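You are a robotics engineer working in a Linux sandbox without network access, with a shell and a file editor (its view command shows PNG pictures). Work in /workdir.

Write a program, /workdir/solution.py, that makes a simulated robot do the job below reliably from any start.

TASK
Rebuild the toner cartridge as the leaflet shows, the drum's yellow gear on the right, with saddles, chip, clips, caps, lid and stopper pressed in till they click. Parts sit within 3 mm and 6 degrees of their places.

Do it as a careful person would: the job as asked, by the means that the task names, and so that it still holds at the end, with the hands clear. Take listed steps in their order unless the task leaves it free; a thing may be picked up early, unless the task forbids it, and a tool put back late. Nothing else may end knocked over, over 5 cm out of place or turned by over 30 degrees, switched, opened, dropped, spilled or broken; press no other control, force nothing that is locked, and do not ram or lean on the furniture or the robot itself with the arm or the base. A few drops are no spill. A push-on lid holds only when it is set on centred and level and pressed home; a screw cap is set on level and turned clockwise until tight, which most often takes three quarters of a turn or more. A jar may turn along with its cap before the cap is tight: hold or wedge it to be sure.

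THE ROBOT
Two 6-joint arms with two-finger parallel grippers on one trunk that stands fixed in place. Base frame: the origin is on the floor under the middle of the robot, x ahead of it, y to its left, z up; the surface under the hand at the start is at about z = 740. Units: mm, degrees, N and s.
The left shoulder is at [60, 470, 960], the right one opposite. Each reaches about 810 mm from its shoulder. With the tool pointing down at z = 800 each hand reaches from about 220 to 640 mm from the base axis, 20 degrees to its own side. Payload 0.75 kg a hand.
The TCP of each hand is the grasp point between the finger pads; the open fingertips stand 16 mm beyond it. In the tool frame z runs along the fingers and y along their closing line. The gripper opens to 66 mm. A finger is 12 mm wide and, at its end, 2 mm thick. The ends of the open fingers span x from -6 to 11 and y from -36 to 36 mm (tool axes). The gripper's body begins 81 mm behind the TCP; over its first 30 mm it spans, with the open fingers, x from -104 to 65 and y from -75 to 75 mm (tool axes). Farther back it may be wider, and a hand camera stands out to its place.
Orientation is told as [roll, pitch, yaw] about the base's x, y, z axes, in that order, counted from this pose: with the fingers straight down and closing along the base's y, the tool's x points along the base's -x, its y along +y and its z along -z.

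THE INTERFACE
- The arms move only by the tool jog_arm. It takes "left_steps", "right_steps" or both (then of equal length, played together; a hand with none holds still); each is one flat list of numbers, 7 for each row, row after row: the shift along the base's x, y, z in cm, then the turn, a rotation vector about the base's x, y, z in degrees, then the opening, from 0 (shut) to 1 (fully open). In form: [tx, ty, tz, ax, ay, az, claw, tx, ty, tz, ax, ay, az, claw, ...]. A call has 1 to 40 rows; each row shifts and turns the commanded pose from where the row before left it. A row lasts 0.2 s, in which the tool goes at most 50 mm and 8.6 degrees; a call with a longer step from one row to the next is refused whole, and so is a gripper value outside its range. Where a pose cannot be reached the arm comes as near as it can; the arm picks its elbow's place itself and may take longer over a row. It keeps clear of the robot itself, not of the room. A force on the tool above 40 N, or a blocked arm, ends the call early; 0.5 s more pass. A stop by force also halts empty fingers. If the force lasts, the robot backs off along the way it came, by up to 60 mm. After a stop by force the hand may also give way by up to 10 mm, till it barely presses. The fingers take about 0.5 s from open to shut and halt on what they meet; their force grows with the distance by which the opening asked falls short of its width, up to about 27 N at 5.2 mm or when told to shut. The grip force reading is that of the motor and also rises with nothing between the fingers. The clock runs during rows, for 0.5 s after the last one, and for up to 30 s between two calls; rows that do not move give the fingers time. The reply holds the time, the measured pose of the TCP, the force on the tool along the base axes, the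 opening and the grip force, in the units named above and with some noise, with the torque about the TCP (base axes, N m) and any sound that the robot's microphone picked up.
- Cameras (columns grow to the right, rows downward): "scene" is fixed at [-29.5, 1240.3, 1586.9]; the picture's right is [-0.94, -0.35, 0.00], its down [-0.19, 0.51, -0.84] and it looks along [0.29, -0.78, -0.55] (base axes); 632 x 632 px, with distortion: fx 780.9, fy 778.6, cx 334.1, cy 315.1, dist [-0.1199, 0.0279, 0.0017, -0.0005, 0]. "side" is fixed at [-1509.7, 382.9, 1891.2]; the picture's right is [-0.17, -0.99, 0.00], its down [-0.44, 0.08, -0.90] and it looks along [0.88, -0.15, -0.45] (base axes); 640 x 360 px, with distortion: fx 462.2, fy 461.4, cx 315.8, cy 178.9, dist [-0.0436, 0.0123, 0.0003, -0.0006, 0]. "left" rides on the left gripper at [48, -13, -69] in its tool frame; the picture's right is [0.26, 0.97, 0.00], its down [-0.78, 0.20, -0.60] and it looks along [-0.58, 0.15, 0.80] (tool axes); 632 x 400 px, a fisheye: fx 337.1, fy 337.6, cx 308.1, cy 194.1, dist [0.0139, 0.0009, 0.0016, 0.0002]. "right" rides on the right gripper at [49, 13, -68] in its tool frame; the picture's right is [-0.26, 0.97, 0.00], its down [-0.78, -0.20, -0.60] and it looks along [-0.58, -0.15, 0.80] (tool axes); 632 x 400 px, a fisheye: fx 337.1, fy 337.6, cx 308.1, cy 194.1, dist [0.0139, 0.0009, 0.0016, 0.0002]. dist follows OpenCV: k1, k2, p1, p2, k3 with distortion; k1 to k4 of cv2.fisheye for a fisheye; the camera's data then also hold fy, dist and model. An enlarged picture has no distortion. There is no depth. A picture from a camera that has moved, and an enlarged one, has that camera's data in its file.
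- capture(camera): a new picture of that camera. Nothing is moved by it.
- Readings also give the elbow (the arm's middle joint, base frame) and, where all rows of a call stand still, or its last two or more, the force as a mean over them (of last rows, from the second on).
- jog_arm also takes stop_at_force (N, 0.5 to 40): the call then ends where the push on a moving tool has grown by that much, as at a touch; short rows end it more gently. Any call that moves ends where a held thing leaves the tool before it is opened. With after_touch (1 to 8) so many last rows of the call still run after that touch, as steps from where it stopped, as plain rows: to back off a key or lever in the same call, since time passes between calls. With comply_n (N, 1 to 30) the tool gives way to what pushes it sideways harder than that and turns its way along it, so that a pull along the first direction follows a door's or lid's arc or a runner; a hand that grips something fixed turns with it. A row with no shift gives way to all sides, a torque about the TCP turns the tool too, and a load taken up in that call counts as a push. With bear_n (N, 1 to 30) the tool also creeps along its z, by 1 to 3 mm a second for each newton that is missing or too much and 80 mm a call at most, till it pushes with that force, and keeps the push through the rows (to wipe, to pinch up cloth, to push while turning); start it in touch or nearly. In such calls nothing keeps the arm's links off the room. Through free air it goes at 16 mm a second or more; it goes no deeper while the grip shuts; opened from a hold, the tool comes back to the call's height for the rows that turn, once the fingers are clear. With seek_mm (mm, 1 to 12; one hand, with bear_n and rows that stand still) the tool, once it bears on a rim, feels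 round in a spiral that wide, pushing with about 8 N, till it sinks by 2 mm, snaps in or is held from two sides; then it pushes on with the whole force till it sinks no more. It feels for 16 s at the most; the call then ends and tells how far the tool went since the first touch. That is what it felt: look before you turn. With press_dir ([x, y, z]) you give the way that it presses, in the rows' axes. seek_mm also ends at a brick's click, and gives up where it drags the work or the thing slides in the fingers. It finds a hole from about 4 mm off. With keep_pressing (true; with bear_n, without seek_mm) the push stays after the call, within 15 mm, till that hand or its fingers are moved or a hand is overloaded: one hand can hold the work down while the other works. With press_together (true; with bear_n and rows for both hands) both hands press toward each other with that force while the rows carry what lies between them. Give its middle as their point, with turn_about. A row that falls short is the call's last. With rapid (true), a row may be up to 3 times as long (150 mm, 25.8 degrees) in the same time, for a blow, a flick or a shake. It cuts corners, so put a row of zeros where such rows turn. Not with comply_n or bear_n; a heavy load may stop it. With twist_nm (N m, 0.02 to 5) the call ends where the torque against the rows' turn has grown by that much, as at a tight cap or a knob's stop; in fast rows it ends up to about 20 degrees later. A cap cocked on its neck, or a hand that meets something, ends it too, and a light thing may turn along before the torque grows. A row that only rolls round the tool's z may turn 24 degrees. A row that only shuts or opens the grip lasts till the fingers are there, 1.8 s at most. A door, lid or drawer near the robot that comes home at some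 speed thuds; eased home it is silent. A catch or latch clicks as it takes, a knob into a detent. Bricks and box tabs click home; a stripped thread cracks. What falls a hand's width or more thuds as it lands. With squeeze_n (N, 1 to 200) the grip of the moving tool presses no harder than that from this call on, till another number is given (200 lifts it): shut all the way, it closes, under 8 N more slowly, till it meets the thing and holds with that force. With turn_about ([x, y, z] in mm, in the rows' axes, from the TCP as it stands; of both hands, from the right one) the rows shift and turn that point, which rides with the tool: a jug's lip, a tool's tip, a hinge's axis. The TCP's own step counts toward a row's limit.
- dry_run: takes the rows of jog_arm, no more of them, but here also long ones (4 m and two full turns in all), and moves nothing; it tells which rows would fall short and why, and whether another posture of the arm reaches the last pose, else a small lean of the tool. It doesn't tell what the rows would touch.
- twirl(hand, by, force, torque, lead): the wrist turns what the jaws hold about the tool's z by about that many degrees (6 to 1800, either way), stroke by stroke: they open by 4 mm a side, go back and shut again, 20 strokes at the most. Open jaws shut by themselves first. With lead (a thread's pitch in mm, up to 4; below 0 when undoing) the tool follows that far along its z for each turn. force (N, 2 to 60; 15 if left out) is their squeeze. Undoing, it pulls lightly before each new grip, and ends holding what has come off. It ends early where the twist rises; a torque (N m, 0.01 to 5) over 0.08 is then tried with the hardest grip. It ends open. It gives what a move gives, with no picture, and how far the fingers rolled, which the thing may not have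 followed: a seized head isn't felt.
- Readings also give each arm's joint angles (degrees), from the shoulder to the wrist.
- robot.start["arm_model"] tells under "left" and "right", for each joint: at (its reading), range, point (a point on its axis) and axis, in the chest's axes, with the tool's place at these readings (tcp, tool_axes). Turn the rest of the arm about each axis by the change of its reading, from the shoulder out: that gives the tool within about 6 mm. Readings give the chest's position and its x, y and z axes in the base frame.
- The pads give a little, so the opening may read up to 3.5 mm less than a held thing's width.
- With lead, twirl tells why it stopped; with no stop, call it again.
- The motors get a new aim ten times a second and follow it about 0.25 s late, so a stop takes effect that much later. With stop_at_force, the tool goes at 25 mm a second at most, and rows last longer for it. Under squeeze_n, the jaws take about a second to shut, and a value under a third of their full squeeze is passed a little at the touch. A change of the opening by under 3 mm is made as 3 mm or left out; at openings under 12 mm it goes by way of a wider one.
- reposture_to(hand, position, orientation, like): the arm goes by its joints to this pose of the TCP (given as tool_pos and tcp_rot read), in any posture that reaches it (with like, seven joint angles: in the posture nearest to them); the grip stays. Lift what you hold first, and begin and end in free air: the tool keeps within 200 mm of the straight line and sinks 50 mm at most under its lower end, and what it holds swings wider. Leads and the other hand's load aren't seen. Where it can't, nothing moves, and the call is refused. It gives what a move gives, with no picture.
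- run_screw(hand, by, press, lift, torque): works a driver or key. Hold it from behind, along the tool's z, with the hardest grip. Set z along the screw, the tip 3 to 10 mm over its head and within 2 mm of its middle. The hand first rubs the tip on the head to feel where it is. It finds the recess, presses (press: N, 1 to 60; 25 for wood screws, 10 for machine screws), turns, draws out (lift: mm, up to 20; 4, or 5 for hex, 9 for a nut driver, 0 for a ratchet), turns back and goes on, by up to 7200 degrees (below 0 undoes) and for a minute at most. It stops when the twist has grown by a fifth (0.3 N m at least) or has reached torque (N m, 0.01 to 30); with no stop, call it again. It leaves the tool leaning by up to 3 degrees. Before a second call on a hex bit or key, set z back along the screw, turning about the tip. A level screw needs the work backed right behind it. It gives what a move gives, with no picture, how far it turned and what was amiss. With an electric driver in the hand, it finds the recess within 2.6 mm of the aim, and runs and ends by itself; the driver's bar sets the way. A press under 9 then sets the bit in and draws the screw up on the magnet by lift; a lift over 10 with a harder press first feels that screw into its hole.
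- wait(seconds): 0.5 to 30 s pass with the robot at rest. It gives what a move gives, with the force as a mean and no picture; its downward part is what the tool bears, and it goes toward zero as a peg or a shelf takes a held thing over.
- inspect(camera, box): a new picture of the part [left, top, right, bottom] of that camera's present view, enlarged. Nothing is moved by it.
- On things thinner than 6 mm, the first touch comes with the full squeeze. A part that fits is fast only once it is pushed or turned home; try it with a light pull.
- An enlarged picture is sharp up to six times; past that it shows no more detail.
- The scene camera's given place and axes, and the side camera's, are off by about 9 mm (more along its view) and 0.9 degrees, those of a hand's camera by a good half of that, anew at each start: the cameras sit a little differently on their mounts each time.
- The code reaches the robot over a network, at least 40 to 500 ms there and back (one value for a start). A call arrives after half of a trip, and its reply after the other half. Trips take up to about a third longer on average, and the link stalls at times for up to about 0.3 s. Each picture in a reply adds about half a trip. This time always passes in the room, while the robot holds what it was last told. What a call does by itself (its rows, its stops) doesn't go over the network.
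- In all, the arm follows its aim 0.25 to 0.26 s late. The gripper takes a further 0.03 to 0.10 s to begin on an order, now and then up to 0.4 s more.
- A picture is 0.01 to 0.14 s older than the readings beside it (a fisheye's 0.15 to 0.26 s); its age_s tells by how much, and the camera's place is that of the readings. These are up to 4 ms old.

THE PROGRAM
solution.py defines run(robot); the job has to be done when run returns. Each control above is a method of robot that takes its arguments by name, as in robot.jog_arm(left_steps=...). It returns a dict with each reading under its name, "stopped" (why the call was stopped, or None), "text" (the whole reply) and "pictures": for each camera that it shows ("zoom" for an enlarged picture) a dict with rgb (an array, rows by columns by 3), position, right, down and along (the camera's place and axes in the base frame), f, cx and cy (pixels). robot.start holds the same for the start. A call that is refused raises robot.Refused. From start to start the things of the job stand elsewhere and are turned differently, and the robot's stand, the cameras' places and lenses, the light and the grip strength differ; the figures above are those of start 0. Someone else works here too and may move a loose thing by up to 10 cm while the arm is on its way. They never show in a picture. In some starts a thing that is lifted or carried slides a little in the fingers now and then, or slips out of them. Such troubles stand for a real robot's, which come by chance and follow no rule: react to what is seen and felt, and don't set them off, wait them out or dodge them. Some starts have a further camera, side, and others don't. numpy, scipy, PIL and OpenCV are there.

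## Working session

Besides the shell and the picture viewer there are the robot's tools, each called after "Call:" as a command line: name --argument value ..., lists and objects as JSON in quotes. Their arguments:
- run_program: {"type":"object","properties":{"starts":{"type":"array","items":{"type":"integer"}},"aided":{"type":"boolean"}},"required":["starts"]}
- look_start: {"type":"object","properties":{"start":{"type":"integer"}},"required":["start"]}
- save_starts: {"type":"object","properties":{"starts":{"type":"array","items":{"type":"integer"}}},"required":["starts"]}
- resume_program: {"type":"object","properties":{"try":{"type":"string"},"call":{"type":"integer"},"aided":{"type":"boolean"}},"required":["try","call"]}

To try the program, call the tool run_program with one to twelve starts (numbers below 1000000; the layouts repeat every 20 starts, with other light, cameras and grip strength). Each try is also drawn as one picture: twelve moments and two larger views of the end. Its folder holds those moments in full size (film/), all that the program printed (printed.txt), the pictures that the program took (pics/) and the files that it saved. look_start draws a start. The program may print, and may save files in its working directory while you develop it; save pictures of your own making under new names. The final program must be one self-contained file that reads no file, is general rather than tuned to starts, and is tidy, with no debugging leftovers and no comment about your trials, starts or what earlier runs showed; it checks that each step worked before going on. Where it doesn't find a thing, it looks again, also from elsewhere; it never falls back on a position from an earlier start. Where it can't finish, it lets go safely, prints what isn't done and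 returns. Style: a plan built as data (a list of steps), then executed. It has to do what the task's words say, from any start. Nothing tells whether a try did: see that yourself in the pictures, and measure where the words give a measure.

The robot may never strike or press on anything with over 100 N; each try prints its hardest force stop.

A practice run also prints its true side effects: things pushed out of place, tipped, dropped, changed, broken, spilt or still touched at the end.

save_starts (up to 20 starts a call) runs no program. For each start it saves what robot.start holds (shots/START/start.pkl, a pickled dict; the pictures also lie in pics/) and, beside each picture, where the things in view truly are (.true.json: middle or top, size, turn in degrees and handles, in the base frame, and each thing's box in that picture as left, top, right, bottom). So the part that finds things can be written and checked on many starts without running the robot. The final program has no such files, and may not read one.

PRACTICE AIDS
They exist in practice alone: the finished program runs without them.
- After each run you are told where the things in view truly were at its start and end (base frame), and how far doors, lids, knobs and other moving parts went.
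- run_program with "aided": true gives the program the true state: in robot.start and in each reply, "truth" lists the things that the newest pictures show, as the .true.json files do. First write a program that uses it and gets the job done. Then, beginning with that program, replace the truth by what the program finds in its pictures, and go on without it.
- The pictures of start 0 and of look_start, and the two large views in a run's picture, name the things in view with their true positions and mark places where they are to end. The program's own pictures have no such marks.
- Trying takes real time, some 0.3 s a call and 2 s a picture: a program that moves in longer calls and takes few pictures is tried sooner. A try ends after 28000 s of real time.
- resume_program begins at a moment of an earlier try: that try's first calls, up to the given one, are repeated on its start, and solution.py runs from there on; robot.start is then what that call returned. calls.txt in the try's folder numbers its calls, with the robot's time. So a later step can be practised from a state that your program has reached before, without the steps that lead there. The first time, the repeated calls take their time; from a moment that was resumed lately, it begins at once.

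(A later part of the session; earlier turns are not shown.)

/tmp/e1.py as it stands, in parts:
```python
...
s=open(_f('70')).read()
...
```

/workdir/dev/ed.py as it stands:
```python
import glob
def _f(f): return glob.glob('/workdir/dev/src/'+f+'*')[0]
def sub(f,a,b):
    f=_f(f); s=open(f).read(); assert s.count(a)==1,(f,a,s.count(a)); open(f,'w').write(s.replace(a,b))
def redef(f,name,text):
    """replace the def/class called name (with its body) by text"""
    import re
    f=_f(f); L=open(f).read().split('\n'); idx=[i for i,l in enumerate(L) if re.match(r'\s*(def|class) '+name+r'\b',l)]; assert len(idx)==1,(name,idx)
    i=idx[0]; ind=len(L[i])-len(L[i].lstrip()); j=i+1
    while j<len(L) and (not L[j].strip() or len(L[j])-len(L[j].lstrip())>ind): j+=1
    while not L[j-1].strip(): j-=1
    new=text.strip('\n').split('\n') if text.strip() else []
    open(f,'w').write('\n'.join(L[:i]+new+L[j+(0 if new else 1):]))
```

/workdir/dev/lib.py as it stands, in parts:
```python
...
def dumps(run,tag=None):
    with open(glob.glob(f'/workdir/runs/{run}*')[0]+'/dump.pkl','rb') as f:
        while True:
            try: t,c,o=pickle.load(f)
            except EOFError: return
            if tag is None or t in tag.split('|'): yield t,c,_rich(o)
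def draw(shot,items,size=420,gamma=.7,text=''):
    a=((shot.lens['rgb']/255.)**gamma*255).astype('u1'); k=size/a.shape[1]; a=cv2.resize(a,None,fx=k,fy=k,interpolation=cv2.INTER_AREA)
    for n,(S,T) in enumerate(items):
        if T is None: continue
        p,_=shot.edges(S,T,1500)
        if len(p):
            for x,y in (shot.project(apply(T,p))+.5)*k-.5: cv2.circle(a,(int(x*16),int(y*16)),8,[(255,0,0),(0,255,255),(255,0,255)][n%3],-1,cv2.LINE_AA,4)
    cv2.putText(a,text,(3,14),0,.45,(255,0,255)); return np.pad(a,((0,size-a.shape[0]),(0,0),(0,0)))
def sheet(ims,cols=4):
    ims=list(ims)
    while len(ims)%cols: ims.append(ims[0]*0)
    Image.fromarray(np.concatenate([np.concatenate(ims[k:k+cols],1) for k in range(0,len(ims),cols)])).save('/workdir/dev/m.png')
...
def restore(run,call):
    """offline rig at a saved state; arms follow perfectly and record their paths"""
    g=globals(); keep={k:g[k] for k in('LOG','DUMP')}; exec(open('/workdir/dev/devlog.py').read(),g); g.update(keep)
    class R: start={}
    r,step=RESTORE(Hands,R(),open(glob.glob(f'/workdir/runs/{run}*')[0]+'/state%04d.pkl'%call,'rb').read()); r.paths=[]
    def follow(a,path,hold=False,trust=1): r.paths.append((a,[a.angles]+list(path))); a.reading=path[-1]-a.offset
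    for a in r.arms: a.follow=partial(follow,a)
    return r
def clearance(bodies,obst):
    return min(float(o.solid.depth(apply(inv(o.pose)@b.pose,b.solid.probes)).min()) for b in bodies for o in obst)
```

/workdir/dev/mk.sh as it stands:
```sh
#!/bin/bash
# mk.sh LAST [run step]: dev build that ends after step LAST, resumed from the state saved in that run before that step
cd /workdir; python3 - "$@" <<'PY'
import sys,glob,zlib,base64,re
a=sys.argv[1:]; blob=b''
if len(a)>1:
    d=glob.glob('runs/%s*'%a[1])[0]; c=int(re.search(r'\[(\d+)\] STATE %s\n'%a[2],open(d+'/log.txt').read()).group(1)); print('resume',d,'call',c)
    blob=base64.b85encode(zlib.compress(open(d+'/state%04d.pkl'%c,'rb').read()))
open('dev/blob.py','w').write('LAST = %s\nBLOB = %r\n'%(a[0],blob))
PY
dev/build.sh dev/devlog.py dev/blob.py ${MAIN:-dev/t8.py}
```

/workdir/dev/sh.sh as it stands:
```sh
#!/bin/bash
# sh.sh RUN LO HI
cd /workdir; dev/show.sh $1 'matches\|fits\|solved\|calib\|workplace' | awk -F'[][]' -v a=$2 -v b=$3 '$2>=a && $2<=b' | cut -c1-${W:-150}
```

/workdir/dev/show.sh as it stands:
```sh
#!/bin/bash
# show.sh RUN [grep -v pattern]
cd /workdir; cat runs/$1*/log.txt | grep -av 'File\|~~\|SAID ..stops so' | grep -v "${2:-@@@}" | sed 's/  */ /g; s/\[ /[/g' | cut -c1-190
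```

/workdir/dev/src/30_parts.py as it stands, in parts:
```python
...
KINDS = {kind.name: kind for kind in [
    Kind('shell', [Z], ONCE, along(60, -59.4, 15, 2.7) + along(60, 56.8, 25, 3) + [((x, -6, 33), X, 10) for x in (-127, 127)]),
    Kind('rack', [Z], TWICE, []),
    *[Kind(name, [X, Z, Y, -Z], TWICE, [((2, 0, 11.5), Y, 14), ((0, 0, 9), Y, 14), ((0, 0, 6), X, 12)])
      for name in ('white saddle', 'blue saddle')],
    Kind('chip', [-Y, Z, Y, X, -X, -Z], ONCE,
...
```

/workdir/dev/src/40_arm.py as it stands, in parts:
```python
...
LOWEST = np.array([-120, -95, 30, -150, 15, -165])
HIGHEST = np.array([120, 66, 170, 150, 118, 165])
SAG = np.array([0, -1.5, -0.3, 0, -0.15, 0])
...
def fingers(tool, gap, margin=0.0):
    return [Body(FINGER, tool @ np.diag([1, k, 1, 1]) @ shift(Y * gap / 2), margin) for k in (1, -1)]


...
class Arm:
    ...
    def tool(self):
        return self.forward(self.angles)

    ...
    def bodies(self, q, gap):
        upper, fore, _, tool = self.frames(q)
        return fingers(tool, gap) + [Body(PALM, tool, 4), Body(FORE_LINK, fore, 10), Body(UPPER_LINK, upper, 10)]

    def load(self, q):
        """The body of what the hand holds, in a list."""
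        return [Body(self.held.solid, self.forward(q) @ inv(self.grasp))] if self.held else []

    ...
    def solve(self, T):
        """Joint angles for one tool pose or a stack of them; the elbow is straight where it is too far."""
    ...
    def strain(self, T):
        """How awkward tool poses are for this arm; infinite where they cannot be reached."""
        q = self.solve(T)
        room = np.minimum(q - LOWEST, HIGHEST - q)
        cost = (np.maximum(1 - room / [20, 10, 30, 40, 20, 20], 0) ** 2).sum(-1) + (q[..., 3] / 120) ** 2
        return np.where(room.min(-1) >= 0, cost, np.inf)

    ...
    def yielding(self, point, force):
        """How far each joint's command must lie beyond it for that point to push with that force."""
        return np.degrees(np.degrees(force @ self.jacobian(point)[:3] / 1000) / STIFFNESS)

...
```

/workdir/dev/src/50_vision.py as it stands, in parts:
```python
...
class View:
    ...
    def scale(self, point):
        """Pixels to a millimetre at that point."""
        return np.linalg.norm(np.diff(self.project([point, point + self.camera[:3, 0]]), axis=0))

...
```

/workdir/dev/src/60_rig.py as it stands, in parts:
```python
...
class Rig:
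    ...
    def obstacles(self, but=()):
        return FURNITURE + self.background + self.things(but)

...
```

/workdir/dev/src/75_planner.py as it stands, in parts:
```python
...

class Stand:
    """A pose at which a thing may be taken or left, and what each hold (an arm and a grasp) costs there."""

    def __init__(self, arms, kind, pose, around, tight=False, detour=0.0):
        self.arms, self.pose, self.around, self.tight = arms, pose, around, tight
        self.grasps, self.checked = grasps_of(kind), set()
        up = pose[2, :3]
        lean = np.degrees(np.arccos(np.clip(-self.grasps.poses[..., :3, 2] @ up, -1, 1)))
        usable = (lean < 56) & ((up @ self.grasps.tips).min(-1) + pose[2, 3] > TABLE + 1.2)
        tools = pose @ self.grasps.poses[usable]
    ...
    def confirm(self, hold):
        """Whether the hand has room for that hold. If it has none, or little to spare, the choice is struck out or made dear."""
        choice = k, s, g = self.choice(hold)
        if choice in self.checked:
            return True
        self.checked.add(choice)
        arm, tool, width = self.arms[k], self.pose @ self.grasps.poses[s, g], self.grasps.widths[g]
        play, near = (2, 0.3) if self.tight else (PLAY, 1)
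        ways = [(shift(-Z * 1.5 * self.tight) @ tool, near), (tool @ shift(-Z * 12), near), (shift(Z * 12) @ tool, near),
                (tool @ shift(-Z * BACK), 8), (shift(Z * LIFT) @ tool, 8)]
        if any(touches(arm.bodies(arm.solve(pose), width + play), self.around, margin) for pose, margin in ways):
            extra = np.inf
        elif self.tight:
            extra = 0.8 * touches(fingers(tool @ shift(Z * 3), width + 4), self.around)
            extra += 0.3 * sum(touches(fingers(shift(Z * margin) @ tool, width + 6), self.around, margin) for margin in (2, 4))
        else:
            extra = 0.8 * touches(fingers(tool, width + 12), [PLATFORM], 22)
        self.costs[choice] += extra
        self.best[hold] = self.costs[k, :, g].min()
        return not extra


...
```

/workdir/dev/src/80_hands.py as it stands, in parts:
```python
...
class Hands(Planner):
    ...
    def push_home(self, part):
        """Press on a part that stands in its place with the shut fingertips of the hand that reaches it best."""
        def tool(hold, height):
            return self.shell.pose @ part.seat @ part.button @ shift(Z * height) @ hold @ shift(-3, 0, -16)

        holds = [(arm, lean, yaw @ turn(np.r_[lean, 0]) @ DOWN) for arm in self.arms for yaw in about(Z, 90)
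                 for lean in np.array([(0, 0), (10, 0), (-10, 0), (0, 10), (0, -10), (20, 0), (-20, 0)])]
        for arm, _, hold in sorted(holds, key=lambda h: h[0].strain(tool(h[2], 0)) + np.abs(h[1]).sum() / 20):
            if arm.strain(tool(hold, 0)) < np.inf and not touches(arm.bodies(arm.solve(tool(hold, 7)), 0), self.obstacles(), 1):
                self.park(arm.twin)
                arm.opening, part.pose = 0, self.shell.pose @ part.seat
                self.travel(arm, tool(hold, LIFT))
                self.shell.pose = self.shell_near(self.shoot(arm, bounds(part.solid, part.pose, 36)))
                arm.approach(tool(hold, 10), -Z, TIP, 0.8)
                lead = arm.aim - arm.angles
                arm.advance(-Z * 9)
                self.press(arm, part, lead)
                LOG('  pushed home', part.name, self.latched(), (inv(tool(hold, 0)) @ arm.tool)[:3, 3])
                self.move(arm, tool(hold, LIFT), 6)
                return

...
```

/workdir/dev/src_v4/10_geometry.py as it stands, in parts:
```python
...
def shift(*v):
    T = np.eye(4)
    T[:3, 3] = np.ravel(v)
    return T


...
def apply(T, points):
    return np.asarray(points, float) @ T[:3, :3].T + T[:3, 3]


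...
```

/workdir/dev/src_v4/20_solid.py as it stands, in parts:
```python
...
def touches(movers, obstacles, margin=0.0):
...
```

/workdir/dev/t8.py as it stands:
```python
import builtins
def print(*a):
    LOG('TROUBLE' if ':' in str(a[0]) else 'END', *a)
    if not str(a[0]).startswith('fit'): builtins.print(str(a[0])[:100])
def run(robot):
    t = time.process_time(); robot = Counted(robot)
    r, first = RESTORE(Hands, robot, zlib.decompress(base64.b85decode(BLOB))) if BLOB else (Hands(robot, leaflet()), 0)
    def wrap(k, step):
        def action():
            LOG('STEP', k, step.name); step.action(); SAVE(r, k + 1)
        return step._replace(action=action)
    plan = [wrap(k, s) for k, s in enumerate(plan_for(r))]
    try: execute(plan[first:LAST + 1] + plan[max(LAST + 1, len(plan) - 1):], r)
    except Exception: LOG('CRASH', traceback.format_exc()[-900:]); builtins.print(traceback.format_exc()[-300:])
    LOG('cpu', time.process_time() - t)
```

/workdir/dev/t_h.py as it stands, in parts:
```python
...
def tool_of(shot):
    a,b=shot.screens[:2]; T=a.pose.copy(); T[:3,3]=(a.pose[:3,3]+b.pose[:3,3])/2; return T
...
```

```bash
cd /workdir; W=170 dev/sh.sh 042_start52 320 357 | grep -v "shell\|in hand"; grep -a "rests" runs/042*/log.txt | awk '{s=$0; gsub(/.*rests \[|\]/,"",s); split(s,v," "); if (v[3]>14||v[1]>5||v[1]<-5) print}' | cut -c1-120
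```

```text
[321] joint 0.71 0.87 [-0.34 0.09 0.13 -0.07 -0. -0. ]
[326] approach 5 0.67
[327] down (0, 0) [-0.43 0.07 7.69 -0.43 0.07 7.69]
[328] press 4 [0.01 -0.38 -1.2 ] [-0.5 -2.2 4.1] 18.9
[329] press 8 [-0.19 -0.15 -3.46] [3. 6.6 6.5] 18.9
[330] press 12 [-0.29 -0.15 -3.46] [1.8 1.3 6.4] 18.9
[331] press 16 [-0.29 -0.15 -3.46] [0.1 2.2 6.4] 18.9
[332] press 20 [-0.32 -0.15 -3.47] [1.1 3.3 6.4] 18.9
[333] press 24 [-0.32 -0.15 -3.47] [0.2 3.3 6. ] 18.9
[333] pressed False [-0.29 -0.25 4.22 -0.29 -0.25 4.22]
[337] joint 0.63 0.83 [1.33 1.38 0.85 0.15 -0.05 -0.31]
[337] rests [-11.4 5.31 26.31 -11.4 5.31 26.31]
[341] joint 0.74 0.9 [-0.35 -0.12 -0.64 -0.08 0.06 -0.17]
[344] approach 3 0.35
[345] down (0, 0) [-0.53 -0.09 7.38 -0.53 -0.09 7.38]
[346] press 4 [0.01 0.3 -1.5 ] [-0.2 0.5 5.3] 18.9
[347] press 8 [-0.06 0.31 -2.38] [1. 3.6 7.3] 18.9
[348] press 12 [-0.06 0.33 -2.48] [0.2 3.1 7.3] 18.9
[349] press 16 [-0.03 0.3 -2.56] [0.7 4.2 6.8] 18.9
[350] press 20 [-0.03 0.3 -2.56] [0.4 3.8 7.6] 18.9
[351] press 24 [-0.03 0.3 -2.56] [0.6 2.7 6.3] 18.9
[351] pressed False [-0.83 -0.11 4.82 -0.83 -0.11 4.82]
[355] joint 0.61 0.79 [1.9 2.82 1.11 0.09 0.01 -0.48]
[355] rests [-11.89 5.51 26.19 -11.89 5.51 26.19]
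runs/042_start46/log.txt:[601]   rests [ 2.08  1.56 14.07  2.09  0.52 11.79]
runs/042_start52/log.txt:[337]   rests [-11.4    5.31  26.31 -11.4    5.31  26.31]
runs/042_start52/log.txt:[355]   rests [-11.89   5.51  26.19 -11.89   5.51  26.19]
runs/042_start52/log.txt:[375]   rests [-10.99   6.12  25.02 -10.99   6.12  25.02]
runs/042_start52/log.txt:[392]   rests [-9.58  3.74 22.76 -9.58  3.74 22.76]
runs/042_start52/log.txt:[660]   rests [ 8.25  0.23  2.44  8.27  0.27 -0.62]
```

```bash
cd /workdir; export OMP_NUM_THREADS=1 OPENBLAS_NUM_THREADS=1; W=170 dev/sh.sh 042_start52 290 320 | grep "plan\|take"; sed -n '330,334p' runs/042_start52/calls.txt; ls runs/042_start52; cat > /tmp/d.py <<'EOF'
__name__='x'; exec(open('/workdir/dev/t_h.py').read())
r=restore('042_start52',max(int(f[-8:-4]) for f in glob.glob('/workdir/runs/042_start52/state*') if int(f[-8:-4])<300))
t,c,o=next(x for x in dumps('042_start52','hand') if x[1]==321)
T=shift(0,0,-15)@tool_of(o[0][1]); print(T)
for a in r.arms:
    q=a.solve(T); r.__dict__; a.reading=q-a.offset
    print(a.hand,q,a.offset,[ (q+a.yielding(T[:3,3]+T[:3,2]*16,-Z*f)-a.offset+SAG).round(1) for f in (8,24)], clearance(a.bodies(q,20),[PLATFORM]),[clearance([b],[PLATFORM]) for b in a.bodies(q,20)])
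print(LOWEST,HIGHEST)
import pickle; s=pickle.load(open('/workdir/shots/12/start.pkl','rb')); print([j['range'] for j in s['arm_model']['left']['joints']] if 'joints' in s['arm_model']['left'] else s['arm_model']['left'])
EOF
python3 /tmp/d.py
```

```text
[304] plan chip 1.14 R(388,-226,up2)23°w20=0.4 R(333,65,up2)23°w20=0.7
[306] take chip right 32 [0.25 -0.77 -0.8 -0.01 -0.02 0.07]
330 1193.5 s jog_arm
331 1194.3 s jog_arm
332 1195.0 s jog_arm
333 1195.8 s jog_arm
334 1197.0 s jog_arm
calls.txt
dump.pkl
film
film.png
log.txt
pics
printed.txt
solution.py
state0081.pkl
state0147.pkl
state0472.pkl
state0547.pkl
state0581.pkl
state0626.pkl
state0668.pkl
state0711.pkl
state0748.pkl
state0784.pkl
state0836.pkl
state0873.pkl
state0922.pkl
state0957.pkl
state0991.pkl
state1020.pkl
state1068.pkl
state1072.pkl
[[  0.93   0.01   0.38 323.37]
 [  0.01  -1.     0.01  65.6 ]
 [  0.38  -0.    -0.93 773.09]
 [  0.     0.     0.     1.  ]]
left [ 65.13  37.02  96.15 -31.1   41.88 -91.88] [ 0.9   0.34 -0.47 -2.45  2.16  2.69] [array([ 64.2,  36. ,  96.8, -28.3,  39.6, -94.6]), array([ 64.2,  37.7,  97.8, -27.7,  39.6, -94.6])] 11.251739501953125 [113.19189453125, 112.81671142578125, 11.251739501953125, 75.71673583984375, 126.2720947265625]
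right [  70.6    58.26   52.98  -23.4    62.71 -100.12] [-0.09 -0.27  0.65  0.36  1.08  0.44] [array([  70.7,   58.1,   52.7,  -23.3,   61.7, -100.6]), array([  70.7,   60.1,   53.9,  -22.5,   62. , -100.6])] 11.251739501953125 [113.19189453125, 112.81671142578125, 11.251739501953125, 79.29144287109375, 98.7762451171875]
[-120  -95   30 -150   15 -165] [120  66 170 150 118 165]
{'at': [55.11, 32.2, 0.0, 53.46, 0.05, 95.65, 54.84], 'range': [[-175.0, 175.0], [-104.0, 70.0], [0.0, 0.0], [2.0, 178.0], [-175.0, 175.0], [-105.0, 126.0], [-175.0, 175.0]], 'point': [[60.0, 470.0, -48.1], [60.0, 470.0, 0.0], [60.0, 470.0, 0.0], [180.2, 297.5, 222.1], [294.3, 134.0, 237.3], [351.3, 52.2, 244.9], [349.9, 54.1, 140.2]], 'axis': [[0.0, 0.0, -1.0], [0.8203, 0.5719, 0.0], [0.0, 0.0, 0.0], [0.8203, 0.5719, 0.0], [-0.5703, 0.8179, -0.0758], [0.8203, 0.5719, -0.0008], [0.0137, -0.0182, 0.9997]], 'slides': [False, False, False, False, False, False, False], 'tcp': [348.7, 55.8, 45.2], 'tool_axes': [[-0.9999, 0.004, 0.013], [0.0042, 0.9998, 0.0181], [-0.0129, 0.0182, -0.9998]]}
```

```bash
cd /workdir; export OMP_NUM_THREADS=1 OPENBLAS_NUM_THREADS=1; python3 - <<'EOF'
exec(open('/workdir/dev/ed.py').read())
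sub('75','''        if any(touches(arm.bodies(arm.solve(pose), width + play), self.around, margin) for pose, margin in ways):
            extra = np.inf
        elif self.tight:
            extra = 0.8 * touches(fingers(tool @ shift(Z * 3), width + 4), self.around)
            extra += 0.3 * sum(touches(fingers(shift(Z * margin) @ tool, width + 6), self.around, margin) for margin in (2, 4))
        else:
            extra = 0.8 * touches(fingers(tool, width + 12), [PLATFORM], 22)
''','''        if any(touches(arm.bodies(arm.solve(pose), width + play), self.around, margin) for pose, margin in ways):
            extra = np.inf
        elif self.tight:
            extra = 4 * cramped(arm, shift(-Z * 25) @ tool, width) + 0.8 * touches(fingers(tool @ shift(Z * 3), width + 4), self.around)
            extra += 0.3 * sum(touches(fingers(shift(Z * margin) @ tool, width + 6), self.around, margin) for margin in (2, 4))
        else:
            extra = 1.2 * cramped(arm, tool, width + 12)
''')
sub('75','''class Stand:
''','''def cramped(arm, tool, gap):
    """Whether the robot would hold the hand back from that pose, to keep it off its own platform."""
    return touches(arm.bodies(arm.solve(tool), gap), [PLATFORM], 20)


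class Stand:
''')
sub('80','''            if arm.strain(tool(hold, 0)) < np.inf and not touches(arm.bodies(arm.solve(tool(hold, 7)), 0), self.obstacles(), 1):
''','''            if (arm.strain(tool(hold, 0)) < np.inf and not cramped(arm, tool(hold, -25), 0)
                    and not touches(arm.bodies(arm.solve(tool(hold, 7)), 0), self.obstacles(), 1)):
''')
EOF
W=150 dev/sh.sh 042_start52 628 668 | grep -v "shell\|approach"; W=150 dev/sh.sh 042_start52 472 478;  W=150 dev/sh.sh 042_start48 246 254;  W=150 dev/sh.sh 042_start50 722 735
```

```text
[631] last look developer roller 1.17 [-0.17 -1.39 -0.9 -0.04 0.01 0.02]
[631] take developer roller left 26 [-0.17 -1.38 -0.9 -0.04 0.01 0.02]
[635] close in 0.72 [-0.63 -0.59 0.72]
[636] gripped 12.9 14 [-0.65 -0.43 0.55 -0.12 0.16 0.2 ]
[638] in hand developer roller 1.0 [-0.02 0.33 -0.14 0.02 0.52 0.16] 12.9 True
[643] in hand developer roller 1.0 [0.04 -0.29 0.41 0. 1.28 -0.08] 12.9 True
[643] joint 0.69 1.0 [-1.87 1.06 -0.88 0.05 -0.14 -0.1 ]
[647] observer True
[651] in hand developer roller 0.65 [1.27 0.3 -0.84 -0.02 -1.31 -0.41] 12.9 True
[651] joint 0.76 0.87 [0.68 0.41 0.39 -0.01 -0.1 -0.1 ]
[655] down (0, 0) [1.28 0.7 3.58 1.29 1.04 1.22]
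[660] in hand developer roller 0.89 [7.8 0.13 0.24 0. 0.08 0.06] 12.9 True
[660] joint 0.73 0.88 [0.26 -0.2 -0.1 0.01 -0.11 -0.14]
[660] rests [8.25 0.23 2.44 8.27 0.27 -0.62]
[666] joint 0.71 0.8 [0.32 -0.42 0.02 -0.03 0.02 -0.03]
[666] seated 0.8 [0.53 0.43 0.38 0.53 0.35 0.12]
[668] STATE 7
[668] STEP 7 fit the drum
[668] plan drum 0.34 L(541,281,up2)0°w24=0.1 L(387,4,up2)20°w24=0.3
[472] find shell 0.68 [1.9 1.43 0.97 -0. -0.15 0.25]
[472] STATE 3
[472] STEP 3 fit the white saddle
[472] plan white saddle 4.79 R(263,81,up0)45°w14=1.5 R(384,111,up2)45°w14=3.3
[476] last look white saddle 0.0 [-0.13 0.01 -0. 0. -0. -0.08]
[476] TROUBLE fit the white saddle: the white saddle is not where it was
[248] approach 4 0.43
[249] close in -0.3 [0.34 -0.39 -0.3 ]
[253] TROUBLE fit the chip: the fingers missed the chip
[722] last look cap 1.06 [-0.33 -0.88 -0.44 -0.03 0.04 -0.15]
[722] take cap right 21 [-0.34 -0.87 -0.44 -0.03 0.04 -0.15]
[724] approach 2 0.77
[725] close in 0.4 [-0.63 0.6 0.67]
[726] gripped 11.1 12 [-0.23 1.37 0.55 0.26 0.04 -0.18]
[728] in hand cap 0.74 [1.1 0.02 -0.81 0.52 -0.45 -0.31] 11.1 True
[734] shell [-0.02 0.1 0.23 0.11 0.03 -0.06]
[734] in hand cap 0.68 [0.73 0.52 -1.69 0.8 -3.95 -0.22] 11.1 True
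[734] joint 0.74 0.6 [-0.1 0.2 0.06 0.2 0.06 -0.09]
[734] TROUBLE fit the cap: the cap sits askew in the fingers
```

```bash
cd /workdir; export OMP_NUM_THREADS=1 OPENBLAS_NUM_THREADS=1; W=200 dev/show.sh 042_start52 | grep -a '^\[651\]\|^\[660\]' | grep -a "fits" | cut -c1-150;  W=150 dev/sh.sh 042_start48 236 272 | grep -v "shell\|approach"; python3 - <<'EOF'
exec(open('/workdir/dev/lib.py').read())
ims=[]
for t,c,o in dumps('042_start52','hand'):
    if c in (651,660):
        for n,shot,a,b in o:
            if shot.scale(apply(b,KINDS[n].solid.middle))>0 : ims.append(draw(shot,[(KINDS[n].solid,a),(KINDS[n].solid,b)],size=400,text=str(c)))
for t,c,o in dumps('042_start48','recognise'):
    if 236<c<275: ims.append(draw(o[1],[(KINDS[o[0]].solid,o[3])],size=400,text='48 %d'%c))
sheet(ims[:12])
EOF
```

```text
[651] fits [0.76 0.76 0.76]
[651] fits [0.77 0.36 0.43]
[651] fits [0.65 0.56 0.64 0.56 0.62]
[660] fits [0.78 0.7 0.79]
[660] fits [0.69 0.35 0.35]
[660] fits [0.79 0.89 0.77 0.67 0.72]
[239] plan chip 7.29 L(267,57,up1)0°w20=0.2 L(345,157,up1)0°w20=0.4 L(345,157,up1)45°w20=1.9 L(277,119,up2)45°w20=1.3 L(277,119,up2)0°w20=0.1 L(335,70
[244] last look chip 0.94 [-0.35 -1.41 -0.63 0.01 -0.02 0.27]
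[244] take chip left 32 [-0.39 -1.33 -0.62 0.01 -0.02 0.27]
[249] close in -0.3 [0.34 -0.39 -0.3 ]
[253] TROUBLE fit the chip: the fingers missed the chip
[256] STEP 2 fit the chip
[260] recognise chip 0.01 0.0 [273.73 80.8 750.47] [-0. -0. 1.] 128
```

View /workdir/dev/m.png

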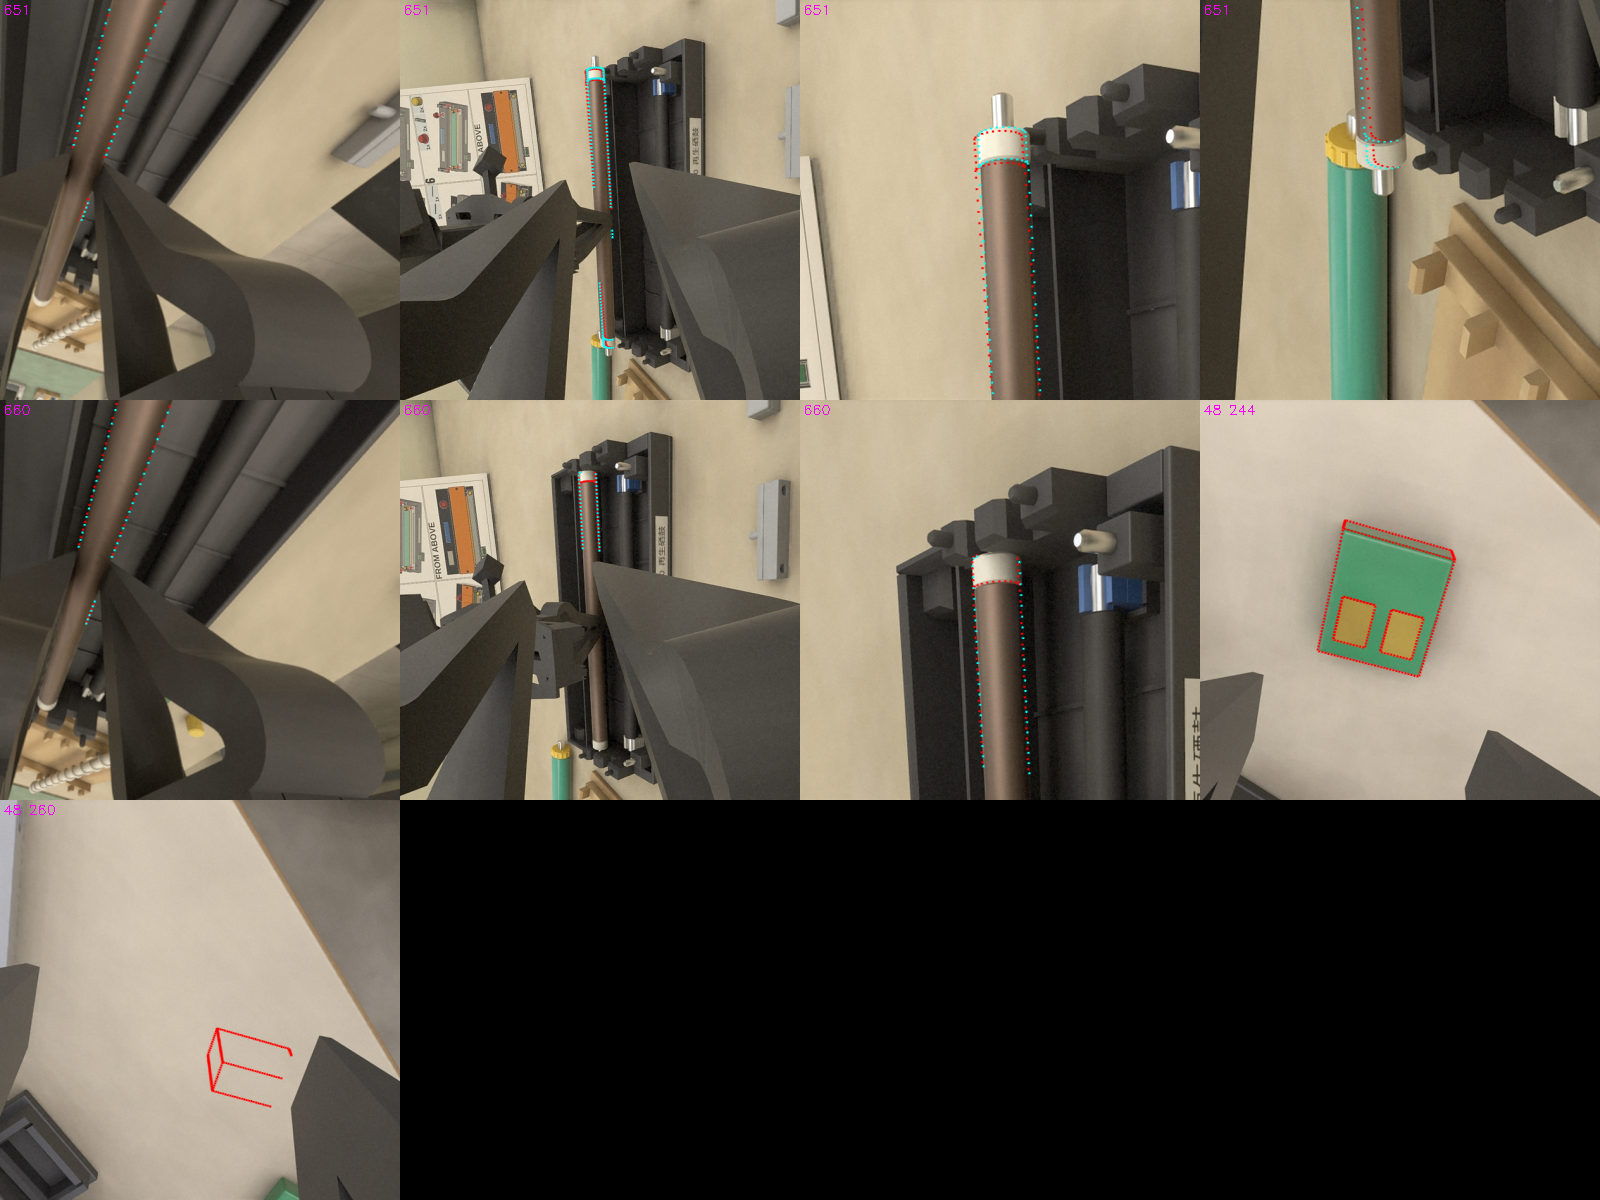

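```bash
cd /workdir; dev/mk.sh 17 && python3 dev/smoke.py x; OMP_NUM_THREADS=1 timeout 500 python3 dev/plansim.py 12 | grep -a "plan\|Trouble\|Error" | cut -c1-150 | head -12
```

```text
2003 solution.py
plan white saddle 6.51 L(386,132,up0)0°w14=0.1 L(323,142,up0)0°w14=0.1 R(323,142,up0)45°w14=2.4 R(392,108,up2)45°w14=2.5
plan blue saddle 6.57 L(429,89,up0)0°w14=0.1 L(515,368,up0)0°w14=0.4 L(515,368,up0)45°w14=2.1 L(392,-108,up2)45°w14=2.5
plan cap 5.65 R(333,26,up0)0°w52=0.3 R(388,-236,up0)0°w52=0.4 R(388,-236,up0)38°w52=1.3 R(411,127,up2)52°w52=2.2
plan cap 5.48 R(393,-54,up0)0°w52=0.1 R(518,-245,up0)0°w52=0.2 R(518,-245,up0)38°w52=1.4 R(411,-127,up2)52°w52=2.3
plan clip 1.79 R(392,-169,up2)0°w13=0.1 R(368,-180,up2)0°w13=0.1 R(368,-180,up2)0°w13=0.1 R(371,-112,up2)0°w13=0.1
plan chip 8.4 R(320,-84,up1)0°w20=0.2 R(435,-172,up1)0°w20=0.5 R(435,-172,up1)45°w20=1.5 R(323,-90,up2)45°w20=2.3 L(323,-90,up2)15°w20=0.5 L(350,69,up
plan chip 6.13 R(435,-172,up1)45°w20=1.3 R(323,-90,up2)45°w20=2.4 L(323,-90,up2)15°w20=0.6 L(350,69,up2)15°w20=0.4
plan chip 0.8 L(323,-90,up2)15°w20=0.4 L(350,69,up2)15°w20=0.4
plan white saddle 4.77 R(323,142,up0)45°w14=2.3 R(392,108,up2)45°w14=2.5
plan blue saddle 4.19 L(515,368,up0)45°w14=1.7 L(392,-108,up2)45°w14=2.5
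plan charge roller 0.06 L(329,313,up2)8°w12=0.0 L(392,0,up2)8°w12=0.0
plan developer roller 0.5 L(427,279,up2)8°w14=0.1 L(424,0,up2)12°w14=0.4
```

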